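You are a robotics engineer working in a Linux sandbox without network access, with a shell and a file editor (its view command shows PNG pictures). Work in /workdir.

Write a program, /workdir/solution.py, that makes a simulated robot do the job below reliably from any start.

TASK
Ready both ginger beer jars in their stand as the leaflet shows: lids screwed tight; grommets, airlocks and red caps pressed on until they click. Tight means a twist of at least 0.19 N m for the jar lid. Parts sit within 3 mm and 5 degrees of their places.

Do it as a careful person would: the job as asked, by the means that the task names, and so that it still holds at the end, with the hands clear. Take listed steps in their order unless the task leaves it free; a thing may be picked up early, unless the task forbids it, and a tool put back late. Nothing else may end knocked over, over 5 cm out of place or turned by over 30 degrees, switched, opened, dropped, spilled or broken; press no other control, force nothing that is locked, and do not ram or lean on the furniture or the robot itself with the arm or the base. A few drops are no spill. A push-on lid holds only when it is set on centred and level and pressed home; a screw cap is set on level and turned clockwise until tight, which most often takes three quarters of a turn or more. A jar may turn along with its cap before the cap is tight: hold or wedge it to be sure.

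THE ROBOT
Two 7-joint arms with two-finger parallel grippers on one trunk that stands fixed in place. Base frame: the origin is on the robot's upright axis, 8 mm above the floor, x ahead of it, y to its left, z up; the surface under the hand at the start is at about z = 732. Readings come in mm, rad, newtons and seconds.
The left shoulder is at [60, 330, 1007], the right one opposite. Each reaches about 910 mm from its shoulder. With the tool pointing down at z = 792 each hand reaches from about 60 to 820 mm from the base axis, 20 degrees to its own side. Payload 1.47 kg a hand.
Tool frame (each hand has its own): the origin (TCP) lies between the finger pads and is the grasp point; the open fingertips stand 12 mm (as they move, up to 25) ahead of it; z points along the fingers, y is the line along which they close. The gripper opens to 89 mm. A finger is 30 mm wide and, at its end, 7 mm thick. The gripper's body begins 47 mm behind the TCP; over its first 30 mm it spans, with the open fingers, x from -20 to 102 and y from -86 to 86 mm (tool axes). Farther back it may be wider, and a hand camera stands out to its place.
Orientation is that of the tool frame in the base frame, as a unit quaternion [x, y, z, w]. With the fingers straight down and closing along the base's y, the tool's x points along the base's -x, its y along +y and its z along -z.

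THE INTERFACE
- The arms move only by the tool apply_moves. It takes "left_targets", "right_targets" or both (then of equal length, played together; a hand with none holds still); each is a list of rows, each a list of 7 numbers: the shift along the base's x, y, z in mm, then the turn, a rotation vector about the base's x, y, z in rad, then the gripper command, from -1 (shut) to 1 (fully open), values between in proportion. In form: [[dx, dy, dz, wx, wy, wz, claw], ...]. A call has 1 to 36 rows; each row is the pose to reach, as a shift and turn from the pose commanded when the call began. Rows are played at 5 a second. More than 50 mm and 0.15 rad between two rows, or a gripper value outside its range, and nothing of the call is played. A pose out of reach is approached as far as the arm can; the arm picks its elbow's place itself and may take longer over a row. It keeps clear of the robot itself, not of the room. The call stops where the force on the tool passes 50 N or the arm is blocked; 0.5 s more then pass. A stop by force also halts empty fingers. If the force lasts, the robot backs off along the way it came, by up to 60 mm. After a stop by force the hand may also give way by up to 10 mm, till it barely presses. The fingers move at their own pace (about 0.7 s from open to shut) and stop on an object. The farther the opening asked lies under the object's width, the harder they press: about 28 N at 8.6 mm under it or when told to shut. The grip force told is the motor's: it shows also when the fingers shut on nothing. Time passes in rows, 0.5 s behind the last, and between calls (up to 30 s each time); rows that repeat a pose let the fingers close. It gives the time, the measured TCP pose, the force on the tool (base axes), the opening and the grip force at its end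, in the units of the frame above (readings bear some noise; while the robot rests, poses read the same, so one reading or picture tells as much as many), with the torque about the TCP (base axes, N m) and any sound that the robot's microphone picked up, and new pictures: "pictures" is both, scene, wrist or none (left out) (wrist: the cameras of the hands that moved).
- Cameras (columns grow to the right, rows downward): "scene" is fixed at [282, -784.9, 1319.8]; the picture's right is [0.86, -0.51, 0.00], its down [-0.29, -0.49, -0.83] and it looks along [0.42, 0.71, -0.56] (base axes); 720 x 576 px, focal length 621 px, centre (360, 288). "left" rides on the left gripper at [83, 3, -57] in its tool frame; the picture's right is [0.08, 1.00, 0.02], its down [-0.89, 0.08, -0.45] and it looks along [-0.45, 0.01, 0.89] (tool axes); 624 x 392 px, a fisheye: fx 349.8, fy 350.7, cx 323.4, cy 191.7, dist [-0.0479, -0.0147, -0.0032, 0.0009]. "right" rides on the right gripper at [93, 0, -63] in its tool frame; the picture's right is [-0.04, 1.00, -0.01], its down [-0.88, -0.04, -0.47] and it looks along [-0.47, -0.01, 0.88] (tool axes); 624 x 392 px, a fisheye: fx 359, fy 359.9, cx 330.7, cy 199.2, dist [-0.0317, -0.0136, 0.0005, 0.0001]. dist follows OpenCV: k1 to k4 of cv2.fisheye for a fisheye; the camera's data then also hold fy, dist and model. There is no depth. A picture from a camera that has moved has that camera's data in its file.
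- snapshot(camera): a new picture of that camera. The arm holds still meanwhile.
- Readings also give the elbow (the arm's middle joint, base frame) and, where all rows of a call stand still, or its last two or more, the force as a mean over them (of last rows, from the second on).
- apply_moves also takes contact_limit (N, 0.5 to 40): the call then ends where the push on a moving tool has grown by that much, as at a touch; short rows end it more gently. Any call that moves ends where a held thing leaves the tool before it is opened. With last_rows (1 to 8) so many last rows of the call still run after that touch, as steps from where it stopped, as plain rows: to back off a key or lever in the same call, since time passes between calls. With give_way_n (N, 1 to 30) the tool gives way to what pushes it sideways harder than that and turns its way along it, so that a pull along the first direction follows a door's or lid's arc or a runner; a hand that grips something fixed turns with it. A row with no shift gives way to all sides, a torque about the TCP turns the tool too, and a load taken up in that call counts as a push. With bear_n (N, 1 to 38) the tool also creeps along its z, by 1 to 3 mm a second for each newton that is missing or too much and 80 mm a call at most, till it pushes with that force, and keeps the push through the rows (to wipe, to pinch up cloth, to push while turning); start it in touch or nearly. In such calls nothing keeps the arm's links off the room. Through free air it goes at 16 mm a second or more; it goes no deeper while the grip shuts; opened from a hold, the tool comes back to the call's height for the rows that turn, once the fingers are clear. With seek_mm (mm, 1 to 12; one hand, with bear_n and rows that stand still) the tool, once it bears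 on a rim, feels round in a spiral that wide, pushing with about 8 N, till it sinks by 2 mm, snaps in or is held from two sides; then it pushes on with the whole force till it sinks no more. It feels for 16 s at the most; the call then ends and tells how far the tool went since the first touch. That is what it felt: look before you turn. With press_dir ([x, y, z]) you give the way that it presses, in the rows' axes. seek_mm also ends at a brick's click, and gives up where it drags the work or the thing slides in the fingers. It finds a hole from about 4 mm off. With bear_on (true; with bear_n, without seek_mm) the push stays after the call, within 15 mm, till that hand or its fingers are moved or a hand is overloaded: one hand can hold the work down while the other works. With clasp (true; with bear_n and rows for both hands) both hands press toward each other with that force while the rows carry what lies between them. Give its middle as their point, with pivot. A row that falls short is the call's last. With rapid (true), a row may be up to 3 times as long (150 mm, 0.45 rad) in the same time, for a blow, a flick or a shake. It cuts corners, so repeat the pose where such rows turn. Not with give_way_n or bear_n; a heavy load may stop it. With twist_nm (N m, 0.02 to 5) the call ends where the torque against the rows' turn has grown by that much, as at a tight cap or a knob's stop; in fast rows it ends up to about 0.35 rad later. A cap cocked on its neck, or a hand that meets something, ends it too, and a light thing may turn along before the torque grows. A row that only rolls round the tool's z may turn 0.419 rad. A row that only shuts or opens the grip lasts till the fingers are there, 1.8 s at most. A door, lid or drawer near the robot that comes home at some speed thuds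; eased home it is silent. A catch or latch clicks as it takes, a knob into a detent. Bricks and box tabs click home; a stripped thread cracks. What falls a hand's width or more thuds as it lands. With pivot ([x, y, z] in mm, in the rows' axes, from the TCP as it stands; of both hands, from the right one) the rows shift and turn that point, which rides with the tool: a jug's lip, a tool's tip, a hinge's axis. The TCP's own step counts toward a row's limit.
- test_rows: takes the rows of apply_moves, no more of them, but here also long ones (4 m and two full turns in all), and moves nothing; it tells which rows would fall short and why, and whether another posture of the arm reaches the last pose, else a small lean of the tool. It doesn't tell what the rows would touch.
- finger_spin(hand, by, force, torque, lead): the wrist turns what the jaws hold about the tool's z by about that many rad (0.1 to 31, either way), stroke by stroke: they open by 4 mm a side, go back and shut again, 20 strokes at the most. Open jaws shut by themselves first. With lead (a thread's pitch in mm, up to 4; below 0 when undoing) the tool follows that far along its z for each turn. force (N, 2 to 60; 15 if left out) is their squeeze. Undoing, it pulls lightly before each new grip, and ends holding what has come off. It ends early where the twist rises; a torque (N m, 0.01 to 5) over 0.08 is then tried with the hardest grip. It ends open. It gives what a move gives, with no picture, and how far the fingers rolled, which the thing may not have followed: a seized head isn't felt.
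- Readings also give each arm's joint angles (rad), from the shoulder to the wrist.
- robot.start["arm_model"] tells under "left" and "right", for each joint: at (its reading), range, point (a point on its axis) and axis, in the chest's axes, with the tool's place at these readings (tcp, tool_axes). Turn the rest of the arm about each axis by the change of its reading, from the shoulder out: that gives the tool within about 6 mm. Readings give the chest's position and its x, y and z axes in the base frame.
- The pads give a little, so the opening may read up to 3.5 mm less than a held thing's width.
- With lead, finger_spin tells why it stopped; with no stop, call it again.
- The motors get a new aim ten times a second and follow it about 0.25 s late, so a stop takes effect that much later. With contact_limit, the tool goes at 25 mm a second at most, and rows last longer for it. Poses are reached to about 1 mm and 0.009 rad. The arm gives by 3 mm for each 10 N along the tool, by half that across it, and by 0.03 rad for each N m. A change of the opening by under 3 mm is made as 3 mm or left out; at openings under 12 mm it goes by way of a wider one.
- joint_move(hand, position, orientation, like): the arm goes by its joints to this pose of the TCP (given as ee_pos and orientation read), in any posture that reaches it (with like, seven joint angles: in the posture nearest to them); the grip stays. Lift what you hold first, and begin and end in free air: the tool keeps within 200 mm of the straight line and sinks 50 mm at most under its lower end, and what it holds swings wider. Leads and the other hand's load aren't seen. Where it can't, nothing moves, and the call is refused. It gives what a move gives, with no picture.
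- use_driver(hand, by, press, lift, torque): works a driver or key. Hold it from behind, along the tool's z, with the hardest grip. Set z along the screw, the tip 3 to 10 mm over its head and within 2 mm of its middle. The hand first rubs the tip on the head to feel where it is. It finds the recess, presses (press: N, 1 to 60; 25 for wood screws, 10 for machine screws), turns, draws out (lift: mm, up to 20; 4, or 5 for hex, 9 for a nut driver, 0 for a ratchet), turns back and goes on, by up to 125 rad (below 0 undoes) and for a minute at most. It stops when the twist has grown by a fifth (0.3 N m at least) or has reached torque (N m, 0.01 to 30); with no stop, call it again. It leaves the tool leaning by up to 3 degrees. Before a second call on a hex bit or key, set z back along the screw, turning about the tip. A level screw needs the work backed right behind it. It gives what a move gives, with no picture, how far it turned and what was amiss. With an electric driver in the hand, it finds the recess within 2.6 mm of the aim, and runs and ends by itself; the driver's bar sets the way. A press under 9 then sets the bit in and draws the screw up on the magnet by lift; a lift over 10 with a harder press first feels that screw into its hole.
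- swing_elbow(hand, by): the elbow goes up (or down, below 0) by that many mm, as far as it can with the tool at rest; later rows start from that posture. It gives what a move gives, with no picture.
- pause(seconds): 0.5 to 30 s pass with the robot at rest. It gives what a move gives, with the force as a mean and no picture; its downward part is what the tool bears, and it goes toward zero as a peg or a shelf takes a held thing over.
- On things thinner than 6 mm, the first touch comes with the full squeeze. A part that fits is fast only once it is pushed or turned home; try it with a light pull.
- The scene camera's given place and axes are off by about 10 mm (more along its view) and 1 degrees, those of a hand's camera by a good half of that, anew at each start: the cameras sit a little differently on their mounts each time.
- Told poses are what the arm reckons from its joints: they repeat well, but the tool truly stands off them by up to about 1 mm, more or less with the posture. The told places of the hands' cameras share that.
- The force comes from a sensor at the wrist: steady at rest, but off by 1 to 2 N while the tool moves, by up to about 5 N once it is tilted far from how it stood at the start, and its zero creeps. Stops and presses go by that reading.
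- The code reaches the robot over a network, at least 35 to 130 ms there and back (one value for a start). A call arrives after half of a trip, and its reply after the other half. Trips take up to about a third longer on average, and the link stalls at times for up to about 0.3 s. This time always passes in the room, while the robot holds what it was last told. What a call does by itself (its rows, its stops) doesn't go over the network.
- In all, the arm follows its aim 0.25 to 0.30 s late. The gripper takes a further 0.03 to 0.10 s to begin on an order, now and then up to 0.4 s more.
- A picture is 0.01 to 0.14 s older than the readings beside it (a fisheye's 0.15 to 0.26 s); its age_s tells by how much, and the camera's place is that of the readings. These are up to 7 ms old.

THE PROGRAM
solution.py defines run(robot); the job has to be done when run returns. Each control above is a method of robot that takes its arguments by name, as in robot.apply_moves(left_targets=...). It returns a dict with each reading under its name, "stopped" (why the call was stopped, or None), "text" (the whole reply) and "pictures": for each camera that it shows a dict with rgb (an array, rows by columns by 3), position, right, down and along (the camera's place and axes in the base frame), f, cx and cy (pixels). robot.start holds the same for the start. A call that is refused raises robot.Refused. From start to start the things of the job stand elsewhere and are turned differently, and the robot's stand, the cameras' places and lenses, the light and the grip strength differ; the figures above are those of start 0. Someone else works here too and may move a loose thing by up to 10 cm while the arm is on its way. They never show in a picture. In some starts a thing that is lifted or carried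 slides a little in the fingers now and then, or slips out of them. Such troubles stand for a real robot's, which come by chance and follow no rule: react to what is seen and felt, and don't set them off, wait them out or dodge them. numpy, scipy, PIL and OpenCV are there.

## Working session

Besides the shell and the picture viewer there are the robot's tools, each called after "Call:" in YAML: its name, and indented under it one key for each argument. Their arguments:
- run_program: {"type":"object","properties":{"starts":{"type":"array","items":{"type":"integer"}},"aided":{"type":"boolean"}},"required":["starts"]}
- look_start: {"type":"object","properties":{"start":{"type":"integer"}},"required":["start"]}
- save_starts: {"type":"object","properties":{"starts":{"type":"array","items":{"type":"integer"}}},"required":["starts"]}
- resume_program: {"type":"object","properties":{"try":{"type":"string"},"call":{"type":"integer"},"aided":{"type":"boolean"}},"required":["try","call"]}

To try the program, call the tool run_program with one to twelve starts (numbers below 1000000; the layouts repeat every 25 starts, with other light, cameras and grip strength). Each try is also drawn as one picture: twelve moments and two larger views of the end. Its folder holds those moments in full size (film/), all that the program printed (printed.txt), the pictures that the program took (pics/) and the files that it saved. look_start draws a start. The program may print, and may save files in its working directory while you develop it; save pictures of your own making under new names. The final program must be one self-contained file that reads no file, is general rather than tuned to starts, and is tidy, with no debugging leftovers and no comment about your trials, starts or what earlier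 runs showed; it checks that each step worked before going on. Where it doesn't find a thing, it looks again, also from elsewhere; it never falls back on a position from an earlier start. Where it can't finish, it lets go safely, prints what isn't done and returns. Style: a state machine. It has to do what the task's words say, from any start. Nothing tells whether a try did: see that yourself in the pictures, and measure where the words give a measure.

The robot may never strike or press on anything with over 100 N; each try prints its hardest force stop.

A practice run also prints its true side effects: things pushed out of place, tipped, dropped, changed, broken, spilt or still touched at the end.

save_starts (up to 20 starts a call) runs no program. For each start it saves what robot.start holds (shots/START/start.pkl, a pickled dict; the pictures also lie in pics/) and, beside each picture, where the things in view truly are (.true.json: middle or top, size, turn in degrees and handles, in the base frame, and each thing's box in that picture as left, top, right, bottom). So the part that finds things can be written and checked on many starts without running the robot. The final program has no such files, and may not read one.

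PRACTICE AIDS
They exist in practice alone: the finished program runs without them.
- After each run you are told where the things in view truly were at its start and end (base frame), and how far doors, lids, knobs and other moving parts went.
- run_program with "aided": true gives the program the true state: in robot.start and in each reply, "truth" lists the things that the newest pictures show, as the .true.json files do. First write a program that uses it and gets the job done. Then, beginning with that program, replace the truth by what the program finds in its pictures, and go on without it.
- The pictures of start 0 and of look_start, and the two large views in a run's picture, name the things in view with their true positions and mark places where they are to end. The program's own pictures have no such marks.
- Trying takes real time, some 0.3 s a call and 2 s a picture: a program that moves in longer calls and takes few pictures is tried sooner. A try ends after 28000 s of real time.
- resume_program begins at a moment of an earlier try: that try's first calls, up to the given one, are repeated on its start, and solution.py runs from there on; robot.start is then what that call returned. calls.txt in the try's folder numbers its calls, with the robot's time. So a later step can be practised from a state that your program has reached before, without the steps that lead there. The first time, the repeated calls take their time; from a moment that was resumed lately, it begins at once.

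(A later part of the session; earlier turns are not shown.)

View /workdir/v/m.png

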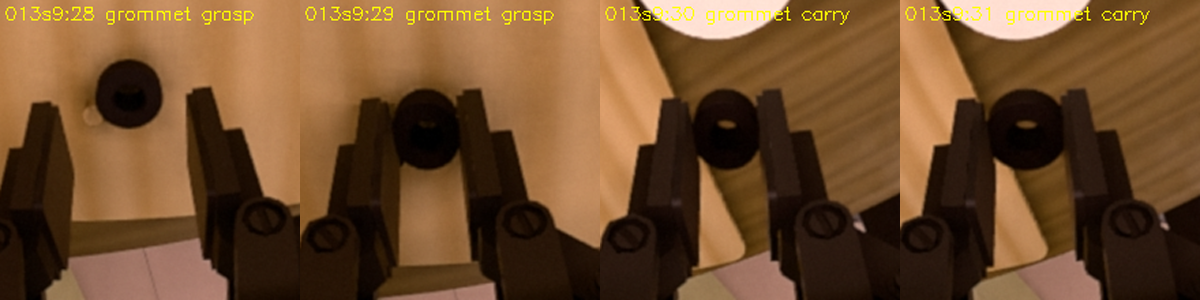

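```bash
cd /workdir && ls && cat build.sh && wc -l src/*.py && cat src/p1_vision.py
```

```text
a1.py
a2.py
a3.py
a4.py
base0.py
build.sh
cal.pkl
cal2.pkl
cam0.py
eng.py
final.py
lay.py
lay2.py
mont.py
off.py
pics
reach.py
reach2.py
rep.py
runs
seg.sh
shots
solution.py
src
start0
t1.py
t10.py
t11.py
t12.py
t13.py
t14.py
t15.py
t2.py
t3.py
t4.py
t5.py
t6.py
t7.py
t8.py
t9.py
tr.py
v
vc.py
vi.py
vw.py
#!/bin/bash
cd /workdir; cat src/p1_vision.py src/p2_arm.py src/p3_job.py > final.py
if [ "$1" = final ]; then cp final.py solution.py; else cat final.py src/dev.py $1 > solution.py; fi
python -c "import solution" && wc -l final.py
   68 src/dev.py
  429 src/p1_vision.py
  128 src/p2_arm.py
  444 src/p3_job.py
   16 src/x.py
   20 src/x_common.py
 1105 total
"""Ready two ginger beer jars in their stand, step by step as the leaflet shows.

Each hand serves the pocket on its own side. It works with its camera on the far
side and its fingers leaning forward, so that it reaches far and looks straight down.
Lengths are in mm, angles in rad. The parts' measures are nominal: their common scale
and the height of the boards are measured when the hand cameras are calibrated.
"""
import math
from copy import copy
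from dataclasses import dataclass, replace
from enum import Enum, auto

import cv2
import numpy as np
from scipy.ndimage import gaussian_filter1d, maximum_filter
from scipy.optimize import least_squares
from scipy.spatial.transform import Rotation

UP = np.array([0.0, 0.0, 1.0])
ZERO = np.zeros(3)
LEVEL = np.eye(3)


# ---------------------------------------------------------------- geometry

def turned(vector):
    return Rotation.from_rotvec(vector).as_matrix()


def heading(yaw):
    return np.array([math.cos(yaw), math.sin(yaw), 0.0])


def bearing(vector):
    return math.atan2(vector[1], vector[0])


def wrapped(angle, period=2 * math.pi):
    return (angle + period / 2) % period - period / 2


def span(vector):
    """The horizontal length of a vector."""
    return math.hypot(vector[0], vector[1])


def at_height(point, z):
    return np.array([point[0], point[1], z])


def grid(centre, reach, step, first=LEVEL[0], second=LEVEL[1]):
    """A square lattice of points round a centre, as rows by columns by 3."""
    ticks = step * np.arange(-round(reach / step), round(reach / step) + 1)
    return centre + ticks[:, None, None] * first + ticks[None, :, None] * second


def fingertip(width):
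    """How far the fingertips stand ahead of the TCP; the jaws swing on 55 mm links."""
    return math.sqrt(55.0 ** 2 - (width / 2 - 9.3) ** 2) - 30.0


# ---------------------------------------------------------------- shapes

# Colour channels, as weights on the logarithms of red, green and blue.
LIGHT = (1 / 3, 1 / 3, 1 / 3)
WHITISH = (0.0, 0.0, 1.0)
REDDISH = (1.0, -1.0, 0.0)
GREENISH = (-1.0, 1.0, 0.0)
BLUISH = (-1.0, 0.0, 1.0)
ANY_COLOUR = None

PAD_LIP = 2.1           # how far a finger reaches beyond the corner that the camera sees


@dataclass
class Edge:
    """Points along a visible edge. Where its wall faces the eye, `low` shows, else `high`."""
    low: np.ndarray
    high: np.ndarray
    outward: np.ndarray
    along: np.ndarray
    channel: tuple
    step: float     # by how much the channel should at least be greater inside


def upright_edge(plan, angles, low, high, channel, step):
    outward = np.array([heading(a) for a in angles])
    return Edge(plan + low * UP, plan + high * UP, outward, np.cross(UP, outward), channel, step)


def ring(radius, low, high, channel, step, count=40):
    angles = np.arange(count) * 2 * math.pi / count
    plan = radius * np.array([heading(a) for a in angles])
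    return upright_edge(plan, angles, low, high, channel, step)


def square(half, low, high, channel, step, middle=0.0, corner=4.0, count=10):
    angles = np.repeat(np.arange(4), count) * math.pi / 2
    ticks = np.tile(np.linspace(corner - half, half - corner, count), 4)
    plan = np.array([half * heading(a) + t * heading(a + math.pi / 2) for a, t in zip(angles, ticks)])
    return upright_edge(plan + middle * LEVEL[0], angles, low, high, channel, step)


def finger_edges(width):
    """The outline of both fingers as the hand's own camera sees it, in the tool frame."""
    strokes = [((16.3, 2.5, 0), (16.3, 5.9, 0), (0, 0, 1), 4),
               ((16.3, 6.9, -1.5), (16.3, 6.9, -12), (0, 1, 0), 8),
               ((8.2, 9.4, -8.7), (8.2, 12.9, -8.7), (0, 0, 1), 4),
               ((8.2, 13.9, -10.2), (8.2, 13.9, -20), (0, 1, 0), 6),
               ((13.3, 0.1, 1.2), (-9.7, 0.1, 1.2), (0, 0, 1), 8)]
    root = np.array([0, width / 2, fingertip(width) - PAD_LIP])
    points, outward, along = [], [], []
    for mirror in (np.array([1, 1, 1]), np.array([1, -1, 1])):
        for start, end, out, count in strokes:
            way = np.subtract(end, start) * mirror
            points += list((np.linspace(start, end, count) + root) * mirror)
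            outward += [out * mirror] * count
            along += [way / np.linalg.norm(way)] * count
    points = np.array(points)
    return [Edge(points, points, np.array(outward, float), np.array(along), LIGHT, -0.8)]


POCKET_OFFSET = 52.0    # from the stand's middle to a pocket's

EDGES = {
    "stand": [square(half, 24, 24, LIGHT, step, middle)
              for middle in (POCKET_OFFSET, -POCKET_OFFSET) for half, step in ((30, -0.4), (42, 0.3))],
    "jar": [ring(24, 110, 110, BLUISH, 0.12), ring(21.2, 110, 110, BLUISH, -0.1),
            ring(21.2, 94, 94, BLUISH, -0.1)],
    "weight": [ring(19.45, 3, 9, GREENISH, 0.25)],
    "lid": [ring(28.5, 16, 16, WHITISH, 0.35), ring(7.9, 15.4, 15.4, WHITISH, -0.5, 20)],
    "grommet": [ring(11.7, 6, 14.6, LIGHT, -0.9)],
    "airlock": [ring(16.1, 68, 68, BLUISH, 0.12), ring(13.3, 68, 68, BLUISH, -0.08, 20),
                ring(16.1, 22.5, 68, BLUISH, 0.2), ring(4.1, 59, 59, LIGHT, 0.2, 30)],
    "float": [ring(9.9, 0, 29, BLUISH, 0.8)],
    "cap": [ring(18.75, 0, 11.2, REDDISH, 0.55)],
}
JAR_BODY = [square(29, 82, 82, ANY_COLOUR, 0.25, corner=6, count=20)]


@dataclass
class Body:
    """A shape at a pose: `foot` is the middle of its underside."""
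    edges: list
    foot: np.ndarray
    axes: np.ndarray
    scale: float

    def point(self, local):
        return self.foot + self.scale * np.asarray(local) @ self.axes.T

    def moved(self, shift, turn=ZERO, about=ZERO):
        """The body turned about its own point `about`, then shifted."""
        pivot, rotation = self.point(about), turned(turn)
        return replace(self, foot=pivot + rotation @ (self.foot - pivot) + shift, axes=rotation @ self.axes)

    def into(self, origin, axes):
        """The body in the coordinates of another frame."""
        return replace(self, foot=(self.foot - origin) @ axes, axes=axes.T @ self.axes)

    def out_of(self, origin, axes):
        return replace(self, foot=origin + axes @ self.foot, axes=axes @ self.axes)

    def showing(self, edge, eye):
        """The local points of an edge that make the outline from this eye."""
        eye = (eye - self.foot) @ self.axes / self.scale
        facing = np.sum((eye - edge.low) * edge.outward, axis=1) > 0
        return np.where(facing[:, None], edge.low, edge.high)

    @property
    def yaw(self):
        return bearing(self.axes[:, 0])

    @property
    def lean(self):
        return math.acos(min(1.0, self.axes[2, 2]))


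# ---------------------------------------------------------------- seeing

def told_axes(shot):
    axes = np.column_stack([shot["right"], shot["down"], shot["along"]])
    return Rotation.from_matrix(axes).as_matrix()


class HandCamera:
    """How a camera is told to sit on its hand, and the correction found for that."""

    def __init__(self, shot, tcp, tool):
        self.tcp = (tcp - shot["position"]) @ told_axes(shot)
        self.tool = told_axes(shot).T @ tool
        self.place = (shot["position"] - tcp) @ tool
        self.shift = ZERO
        self.turn = LEVEL
        self.doubt = 9.0    # how far off the fingers may show


class Picture:
    """A picture from a hand camera, with the tool's pose and opening at that moment."""

    def __init__(self, shot, camera, width):
        self.camera, self.width = camera, width
        self.told_eye, self.told_axes = np.array(shot["position"]), told_axes(shot)
        self.tcp = self.told_eye + self.told_axes @ camera.tcp
        self.tool = self.told_axes @ camera.tool
        self.focal = np.array([shot["f"], shot["fy"]], np.float32)
        self.centre = np.array([shot["cx"], shot["cy"]], np.float32)
        self.lens = [float(k) for k in shot["dist"]]
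        self.colour = cv2.GaussianBlur(shot["rgb"].astype(np.float32), (0, 0), 0.6) + 12
        self.log = np.log(self.colour)
        self.uncover()
        self.cover_fingers()

    @property
    def eye(self):
        return self.told_eye + self.told_axes @ self.camera.shift

    @property
    def axes(self):
        return self.told_axes @ self.camera.turn

    def pixels(self, rays):
        """Where rays, given in the camera's axes, fall in the fisheye picture."""
        off = np.sqrt(rays[..., 0] ** 2 + rays[..., 1] ** 2) + 1e-6
        angle = np.arctan2(off, rays[..., 2])
        k, a2 = self.lens, angle * angle
        stretch = angle * (1 + a2 * (k[0] + a2 * (k[1] + a2 * (k[2] + a2 * k[3])))) / off
        stretch[angle > 1.25] = 1e3
        return rays[..., :2] * stretch[..., None] * self.focal + self.centre

    def project(self, points):
        return self.pixels((np.atleast_2d(points) - self.eye) @ self.axes)

    def uncover(self):
        self.clear = np.zeros(self.colour.shape[:2], np.uint8)
        self.clear[3:-3, 3:-3] = 1

    def cover(self, points):
        """Leave out of all searches what lies in the outline of these points."""
        outline = cv2.convexHull(np.clip(self.project(points), -2000, 2000).astype(np.int32))
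        cv2.fillConvexPoly(self.clear, outline, 0)

    def cover_fingers(self):
        doubt, tip = self.camera.doubt, fingertip(self.width) - PAD_LIP
        for side in (1, -1):
            for front, thick, end in ((16.3, 7, 0), (13.3, 1, 1.2), (8.2, 14, -8.7), (12, 30, -28)):
                block = [(x, side * (self.width / 2 + y), z) for x in (-15 - doubt, front + doubt)
                         for y in (-doubt, thick + doubt) for z in (tip + end + doubt, -22)]
                self.cover(self.tcp + np.array(block) @ self.tool.T)

    def fingers(self):
        return Body(finger_edges(self.width), self.tcp, self.tool, 1.0)


def sample(image, pixels, how=cv2.INTER_LINEAR):
    """The image's values at a 2-D array of pixel places."""
    return cv2.remap(image, np.asarray(pixels, np.float32), None, how)


def colour_change(change):
    """The size of a change of log colour; hue counts more than shade."""
    shade = change.mean(axis=-1, keepdims=True)
    return np.sqrt(shade[..., 0] ** 2 + 6 * np.sum((change - shade) ** 2, axis=-1))


def likeness(body, feet, pictures, band=1.3, thin=2):
    """For each trial foot, how well (0 to 1) the body's edges show in the pictures."""
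    places = feet.reshape(-1, 3)
    total, seen = np.zeros(len(places)), np.zeros(len(places))
    count = sum(len(edge.low[::thin]) for edge in body.edges)
    for picture in pictures:
        to_camera = (body.axes.T @ picture.axes).astype(np.float32)
        for edge in body.edges:
            low, high, outward = (a[::thin].astype(np.float32) for a in (edge.low, edge.high, edge.outward))
            low, high = low * np.float32(body.scale), high * np.float32(body.scale)
            image = picture.log if edge.channel is None else picture.log @ np.float32(edge.channel)
            across = np.float32(band) * outward @ to_camera
            for begin in range(0, len(places), 4000):
                batch = slice(begin, begin + 4000)
                eye = ((picture.eye - places[batch]) @ body.axes).astype(np.float32)
                facing = eye @ outward.T > np.sum(low * outward, axis=1)
                rays = np.where(facing[..., None], low @ to_camera, high @ to_camera) - (eye @ to_camera)[:, None]
                inner, outer = picture.pixels(rays - across), picture.pixels(rays + across)
                clear = sample(picture.clear, inner) & sample(picture.clear, outer)
                change = sample(image, inner) - sample(image, outer)
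                change = colour_change(change) if edge.channel is None else change
                total[batch] += np.sum(np.clip(change / edge.step, -1, 1) * clear, axis=1)
                seen[batch] += clear.sum(axis=1)
    return (total / np.maximum(seen, 0.5 * count * math.sqrt(len(pictures)))).reshape(feet.shape[:-1])


def search(body, pictures, reach, step=2.0, yaws=(0.0,), band=1.3, thin=2):
    """The best match of the body within `reach` of its place, level, and its likeness."""
    feet, best = grid(body.foot, reach, step), (body, -1.0)
    for yaw in yaws:
        trial = body.moved(ZERO, yaw * UP)
        scores = likeness(trial, feet, pictures, band, thin)
        index = np.unravel_index(scores.argmax(), scores.shape)
        if scores[index] > best[1]:
            best = replace(trial, foot=feet[index]), float(scores[index])
    return best


def trace(body, picture, reach):
    """Follow each edge point across its edge to the sharpest change within `reach` pixels.

    Returns the local points that found one, its pixels, the normals there, and the
    number of points that were in view.
    """
    ticks = np.arange(-reach - 2.5, reach + 2.6, 0.5)
    marks, in_view = [(np.zeros((0, 3)), np.zeros((0, 2)), np.zeros((0, 2)))], 0
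    for edge in body.edges:
        local = body.showing(edge, picture.eye)
        pixel, ahead, outside = (picture.project(body.point(local + 0.1 * way))
                                 for way in (0, edge.along, edge.outward))
        normal = (ahead - pixel)[:, ::-1] * (1, -1)
        normal /= np.linalg.norm(normal, axis=1, keepdims=True) + 1e-9
        normal *= np.sign(np.sum((outside - pixel) * normal, axis=1, keepdims=True))
        line = pixel[:, None] + normal[:, None] * ticks[None, :, None]
        clear = sample(picture.clear, line).min(axis=1) > 0
        if clear.sum() < 4:
            continue
        in_view += int(clear.sum())
        colour = sample(picture.colour, line[clear], cv2.INTER_CUBIC)
        fall = -2 * gaussian_filter1d(colour, 1.2, order=1, axis=1)[:, 4:-4]
        if edge.channel is None:
            sharp = colour_change(fall / colour.mean(axis=1, keepdims=True)) / edge.step
        else:
            # A hue is taken against the part's own colour, so that its shading makes no edge.
            is_hue = abs(sum(edge.channel)) < 0.1
            own = np.median(colour[:, 0] if is_hue else colour.mean(axis=1), axis=0)
            sharp = fall / own @ edge.channel / edge.step
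        peak = np.argmax(sharp * np.exp(-0.25 * (ticks[4:-4] / reach) ** 2), axis=1)
        peak, rows = peak.clip(1, sharp.shape[1] - 2), np.arange(len(sharp))
        before, top, after = (sharp[rows, peak + i] for i in (-1, 0, 1))
        fine = 0.25 * (before - after) / np.minimum(before - 2 * top + after, -1e-6)
        good = (top > 0.12) & (np.abs(fine) < 1)
        found = pixel[clear] + normal[clear] * (ticks[4:-4][peak] + fine)[:, None]
        marks.append((local[clear][good], found[good], normal[clear][good]))
    return (*(np.concatenate(column) for column in zip(*marks)), in_view)


def fit_edges(arrange, spread, reaches, begin=None):
    """Find the numbers for which the edges lie best on those in the pictures.

    arrange(numbers) gives (body, picture) pairs; `spread` tells how far each number
    may plausibly be from zero. Returns the numbers and each pair's share of fitting points.
    """
    spread = np.asarray(spread, float)
    numbers = np.zeros(len(spread)) if begin is None else np.array(begin, float)
    unit = np.eye(len(spread))

    def misses(trial):
        return [np.sum((picture.project(body.point(local)) - found) * normal, axis=1)
                for (body, picture), (local, found, normal, _) in zip(arrange(trial), marks)]

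    for reach in reaches:
        marks = [trace(body, picture, reach) for body, picture in arrange(numbers)]
        miss = np.concatenate(misses(numbers))
        slope = np.array([np.concatenate(misses(numbers + 1e-3 * spread * u)) - miss for u in unit]).T * 1e3
        change, weight = np.zeros(len(spread)), np.ones(len(miss))
        for _ in range(6):
            change = -np.linalg.solve(slope.T @ (slope * weight[:, None]) + unit,
                                      slope.T @ (weight * miss) + numbers / spread)
            weight = 1 / (1 + (4 * (miss + slope @ change) / reach) ** 2)
        numbers = numbers + change * spread
    shares = [np.sum(np.abs(miss) < 1.2) / mark[3] if mark[3] else math.nan
              for miss, mark in zip(misses(numbers), marks)]
    return numbers, np.array(shares)


def refine(body, pictures, spread=(5, 5, 0, 0, 0, 0), reaches=(4, 3, 2), about=ZERO, axes=LEVEL):
    """The body shifted and turned to fit the pictures, and the share of its edges that fit."""
    def moved(numbers):
        return body.moved(axes @ numbers[:3], axes @ numbers[3:], about)

    numbers, shares = fit_edges(lambda n: [(moved(n), picture) for picture in pictures],
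                                np.maximum(spread, 1e-6), reaches)
    return moved(numbers), mean_share(shares)


def mean_share(shares):
    shares = shares[~np.isnan(shares)]
    return float(shares.mean()) if len(shares) else 0.0


def calibrate(camera, pictures, parts):
    """Correct the camera's mount from views of its own fingers and of parts on one board.

    Returns the parts at their fitted places, height and scale, and the share of edges that fit.
    """
    def placed(numbers):
        return {name: replace(body, foot=body.foot + np.append(shift, numbers[6]), scale=body.scale + numbers[7])
                for (name, body), shift in zip(parts.items(), numbers[8:].reshape(-1, 2))}

    def arrange(numbers):
        camera.shift, camera.turn = numbers[:3], turned(numbers[3:6])
        return [(body, picture) for body in placed(numbers).values() for picture in pictures] + fingers

    spread, fingers = [6] * 3 + [0.012] * 3 + [15, 0.04] + [15] * 2 * len(parts), []
    numbers = align_roughly(arrange, np.array(spread))
    numbers, _ = fit_edges(arrange, spread, (5, 3, 2), numbers)
    for picture in pictures:
        bare = copy(picture)
        bare.uncover()
        fingers.append((picture.fingers(), bare))
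    numbers, shares = fit_edges(arrange, spread, (14, 8, 4, 2, 2), numbers)
    arrange(numbers)
    camera.doubt = 1.0
    return placed(numbers), min(mean_share(shares[:-len(fingers)]), mean_share(shares[-len(fingers):]))


def align_roughly(arrange, spread):
    """The numbers that bring each body near to where a search finds it in each picture."""
    def middle(body, picture):
        return picture.project(body.point(body.edges[0].high.mean(axis=0)))[0]

    def misses(numbers):
        pixels = [(middle(*pair) - sight) * weight for pair, sight, weight in zip(arrange(numbers), sights, weights)]
        return np.concatenate(pixels + [numbers / spread])

    sights, weights = [], []
    for body, picture in arrange(0 * spread):
        match, score = search(body, [picture], 26, step=1.5, band=2.2)
        sights.append(middle(match, picture))
        weights.append(float(score > 0.6))
    return least_squares(misses, 0 * spread, x_scale=spread, loss="soft_l1", max_nfev=30).x
```

```bash
cd /workdir && cat src/p2_arm.py && cat src/dev.py
```

```text
# ---------------------------------------------------------------- moving

ARM_LENGTH = 636.0      # from shoulder to wrist, short of the full stretch
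HAND_LENGTH = 247.0
WRIST_OFFSET = 76.0


@dataclass
class Pose:
    """A pose of the tool: its fingers lean by `tilt` from straight down toward the bearing `yaw`."""
    point: np.ndarray
    yaw: float
    tilt: float

    @classmethod
    def putting(cls, local, point, yaw, tilt):
        """The pose that has the tool's own point `local` at `point`."""
        return cls(point - cls(ZERO, yaw, tilt).world(local), yaw, tilt)

    @property
    def axes(self):
        ahead = heading(self.yaw)
        x = math.cos(self.tilt) * ahead + math.sin(self.tilt) * UP
        z = math.sin(self.tilt) * ahead - math.cos(self.tilt) * UP
        return np.column_stack([x, heading(self.yaw - math.pi / 2), z])

    def world(self, local):
        return self.point + np.asarray(local) @ self.axes.T

    def local(self, point):
        return (point - self.point) @ self.axes

    def shifted(self, shift):
        return replace(self, point=self.point + shift)

    def swung(self, centre, angle):
        """The pose turned about the upright through `centre`."""
        return Pose.putting(self.local(centre), centre, self.yaw + angle, self.tilt)

    def toward(self, goal, share):
        return Pose(*(a + share * (b - a) for a, b in zip(vars(self).values(), vars(goal).values())))


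class Arm:
    """One arm with its gripper and camera. `pose` is the pose last commanded."""

    def __init__(self, robot, name):
        self.robot, self.name = robot, name
        self.side = 1 if name == "left" else -1
        self.shoulder = np.array(robot.start["chest position"]) + (60, 330 * self.side, 0)
        self.reply = robot.start
        self.opening = self.width
        self.pose = Pose(ZERO, math.copysign(math.pi, self.reading("joint angles")[6]) * self.side, 0.0)
        self.take_measured_pose()
        self.camera = HandCamera(robot.start["pictures"][name], self.pose.point, self.axes)
        self.heard = ""

    def reading(self, what):
        return np.array(self.reply[f"{self.name}_{what}"], float)

    @property
    def width(self):
        return float(self.reading("gripper_width"))

    @property
    def force(self):
        return self.reading("contact_force")

    @property
    def measured(self):
        axes = Rotation.from_quat(self.reading("orientation")).as_matrix()
        yaw = self.pose.yaw + wrapped(bearing(axes[:, 1]) + math.pi / 2 - self.pose.yaw)
        return Pose(self.reading("ee_pos"), yaw, math.atan2(axes[2, 0], -axes[2, 2]))

    def take_measured_pose(self):
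        self.pose = self.measured
        self.axes = Rotation.from_quat(self.reading("orientation")).as_matrix()

    def facing(self, point):
        return bearing(point - self.shoulder)

    def reaches(self, pose):
        along = pose.axes[:, 2]
        wrist = pose.point - HAND_LENGTH * along - self.shoulder
        aside = wrist - (wrist @ along) * along
        return np.linalg.norm(wrist - WRIST_OFFSET * aside / np.linalg.norm(aside)) < ARM_LENGTH

    def viewing(self, eye, turn=0.0, tilt=0.45):
        """The pose that has the camera at `eye`, or as near to it as the arm reaches."""
        pose = Pose.putting(self.camera.place, eye, self.facing(eye) + turn, tilt)
        poses = [pose.shifted(-back * heading(self.facing(eye))) for back in range(0, 400, 10)]
        return next(filter(self.reaches, poses), poses[-1])

    def play(self, poses, **options):
        """Play one row for each pose. Returns why the robot stopped, or None."""
        claw = min(1.0, self.opening / 44.4 - 1)
        for begin in range(0, len(poses), 36):
            batch = poses[begin:begin + 36]
            rows = [[*(pose.point - self.pose.point), *Rotation.from_matrix(pose.axes @ self.axes.T).as_rotvec(), claw]
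                    for pose in batch]
            self.reply = self.robot.apply_moves(**{f"{self.name}_targets": np.array(rows).tolist()}, **options)
            self.pose, self.axes = batch[-1], batch[-1].axes
            self.heard += self.reply["text"].partition("heard:")[2].partition("\n")[0]
            if self.reply["stopped"] or "out of reach" in self.reply["text"]:
                self.take_measured_pose()
                return self.reply["stopped"] or "out of reach"
            if np.linalg.norm(self.measured.point - self.pose.point) > 2 + 1.5 * np.linalg.norm(self.force):
                self.take_measured_pose()
        return None

    def move(self, *goals, step=35.0, turn=0.12, rest=0, **options):
        """Go through the goals on straight lines, by `step` mm and `turn` rad a row at most."""
        poses = [self.pose]
        for goal in goals:
            start = poses[-1]
            count = math.ceil(max(np.linalg.norm(goal.point - start.point) / step,
                                  math.hypot(goal.yaw - start.yaw, goal.tilt - start.tilt) / turn, 1))
            poses += [start.toward(goal, (i + 1) / count) for i in range(count)]
        return self.play(poses[1:] + poses[-1:] * rest, **options)

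    def open_to(self, opening):
        self.opening = opening
        self.play([self.pose] * 2)

    def look(self):
        return Picture(self.robot.snapshot(camera=self.name)["pictures"][self.name], self.camera, self.width)


# ================= development only =================
import sys, pickle, time, traceback
np.set_printoptions(suppress=True, precision=1, linewidth=240)
NM = dict(jar='starter jar', weight='glass weight', lid='jar lid', grommet='grommet', airlock='airlock', float='airlock float', cap='dust cap', stand='jar stand')
LOG = []; DEV = dict(n=0, job=None, state='', truth=None, clock=0); OUT = []
def log(*a): print(*a, file=OUT[0])
def notes(r): return ' | '.join(l[:150] for l in r['text'].split('\n') if not l.startswith(('left_', 'right_', 'chest', 'clock', 'left joints', 'right joints')))
class Spy:
    def __init__(s, r): s.r = r; s.start = r.start; s.Refused = r.Refused
    def __getattr__(s, name):
        def f(**k):
            r = getattr(s.r, name)(**k); DEV['n'] += 1
            if name == 'snapshot':
                DEV['truth'] = r.get('truth'); DEV['shot'] = r['pictures'][k['camera']]
            else:
                h = k.get('hand') or ('left' if 'left_targets' in k else 'right'); g = lambda w: np.array(r[h + '_' + w]); DEV['clock'] = r['clock']
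                log('   c%d' % DEV['n'], h[0], len(k.get(h + '_targets', [])), g('ee_pos'), 'F', g('contact_force'), 'T', g('torque').tolist(), 'w', g('gripper_width'), g('gripper_force'), 'j', g('joint angles')[[1, 2, 4, 5]], 'el', g('elbow')[1:].round(), notes(r))
            return r
        return f
def true_near(name, p):
    T = [t for t in DEV['truth'] or [] if t['name'] == NM[name]]
    if not T: return None
    return min(T, key=lambda t: span(np.array(t['centre']) - p))
def tstr(t): return 'none' if t is None else '%s y%d t%d %s' % (t['centre'], t['yaw'], t['tilt'], t['foot_top_z'])
def which(b): return next((n for n, e in EDGES.items() if e[0] is b.edges[0]), '?')
def wrap(owner, name, after):
    f = owner[name] if isinstance(owner, dict) else getattr(owner, name)
    def g(*a, **k):
        r = f(*a, **k); after(r, *a, **k); return r
    owner.__setitem__(name, g) if isinstance(owner, dict) else setattr(owner, name, g)
def on_look(p, arm):
    j = DEV['job']; st = [s for s in j.stations if s.arm is arm][0]; part = j.part.name if j.part else ''
    shot = dict(DEV['shot']); shot['rgb'] = None
    LOG.append(dict(n=DEV['n'], tag=part + ' ' + DEV['state'], part=part, state=DEV['state'], hand=arm.name, pic=shot, w=arm.width, truth=DEV['truth'], cam=dict(vars(arm.camera)), level=st.level, scale=st.scale, seat=st.seat,
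                    held=None if j.held is None else (j.held.foot.copy(), j.held.axes.copy()), loose={q.name: (b.foot, b.axes) for q, b in st.loose.items()}, stand=st.stand and (st.stand.foot, st.stand.axes)))
    log('  pic %d c%d' % (len(LOG) - 1, DEV['n']), tstr(true_near(part, p.tcp)) if part else '')
def on_fit(tag):
    def f(r, *a, **k):
        if DEV.get('quiet'): return
        b, sc = r; n = which(b); t = true_near(n, b.foot) if n in NM else None
        log('    ', tag, n, '%.2f' % sc, b.foot, 'yaw %.1f lean %.1f' % (math.degrees(b.yaw), math.degrees(b.lean)), *(('err', (b.foot - t['centre'])[:2], '%.1f' % math.degrees(wrapped(b.yaw - math.radians(t['yaw']), math.pi / 2)) if n in ('jar', 'stand') else '') if t else ()))
    return f
wrap(Arm, 'look', on_look); wrap(globals(), 'search', on_fit('search')); wrap(globals(), 'refine', on_fit('refine'))
_cal = calibrate
def calibrate(*a):
    DEV['quiet'] = 1; r = _cal(*a); DEV['quiet'] = 0; b = next(iter(r[0].values()))
    log('CAL share %.2f z %.1f s %.3f' % (r[1], b.foot[2], b.scale), a[0].shift, tstr(true_near('lid', b.foot))); return r
_fs = Job.follow_slide
def fs(self, p):
    h = self.held; r = _fs(self, p); t = true_near(self.part.name, p.tcp)
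    err = lambda b: b.out_of(p.tcp, p.tool).point(self.part.height / 2 * UP) - t['centre'] if t else ''
    log('HELD', self.arm.name, self.part.name, 'err', err(h), *(('SLIDE', self.held.foot - h.foot, 'lean %.1f' % math.degrees(self.held.out_of(p.tcp, p.tool).lean), 'new err', err(self.held)) if h is not self.held else ()), 'tt', t and t['tilt']); return r
Job.follow_slide = fs
def traced(name):
    f = getattr(Job, name)
    def g(self):
        DEV['job'], DEV['state'] = self, name
        log('STATE', self.arm.name, self.part.name if self.part else '', name, 'c%d t%.0f' % (DEV['n'], DEV['clock'])); return f(self)
    setattr(Job, name, g)
for _s in State: traced(_s.name.lower())
_run = run
def run(robot):
    OUT.append(open('out.txt', 'w', buffering=1))
    try: _run(Spy(robot))
    except Exception: log(traceback.format_exc()); raise
    finally: pickle.dump(LOG, open('log.pkl', 'wb'))
```

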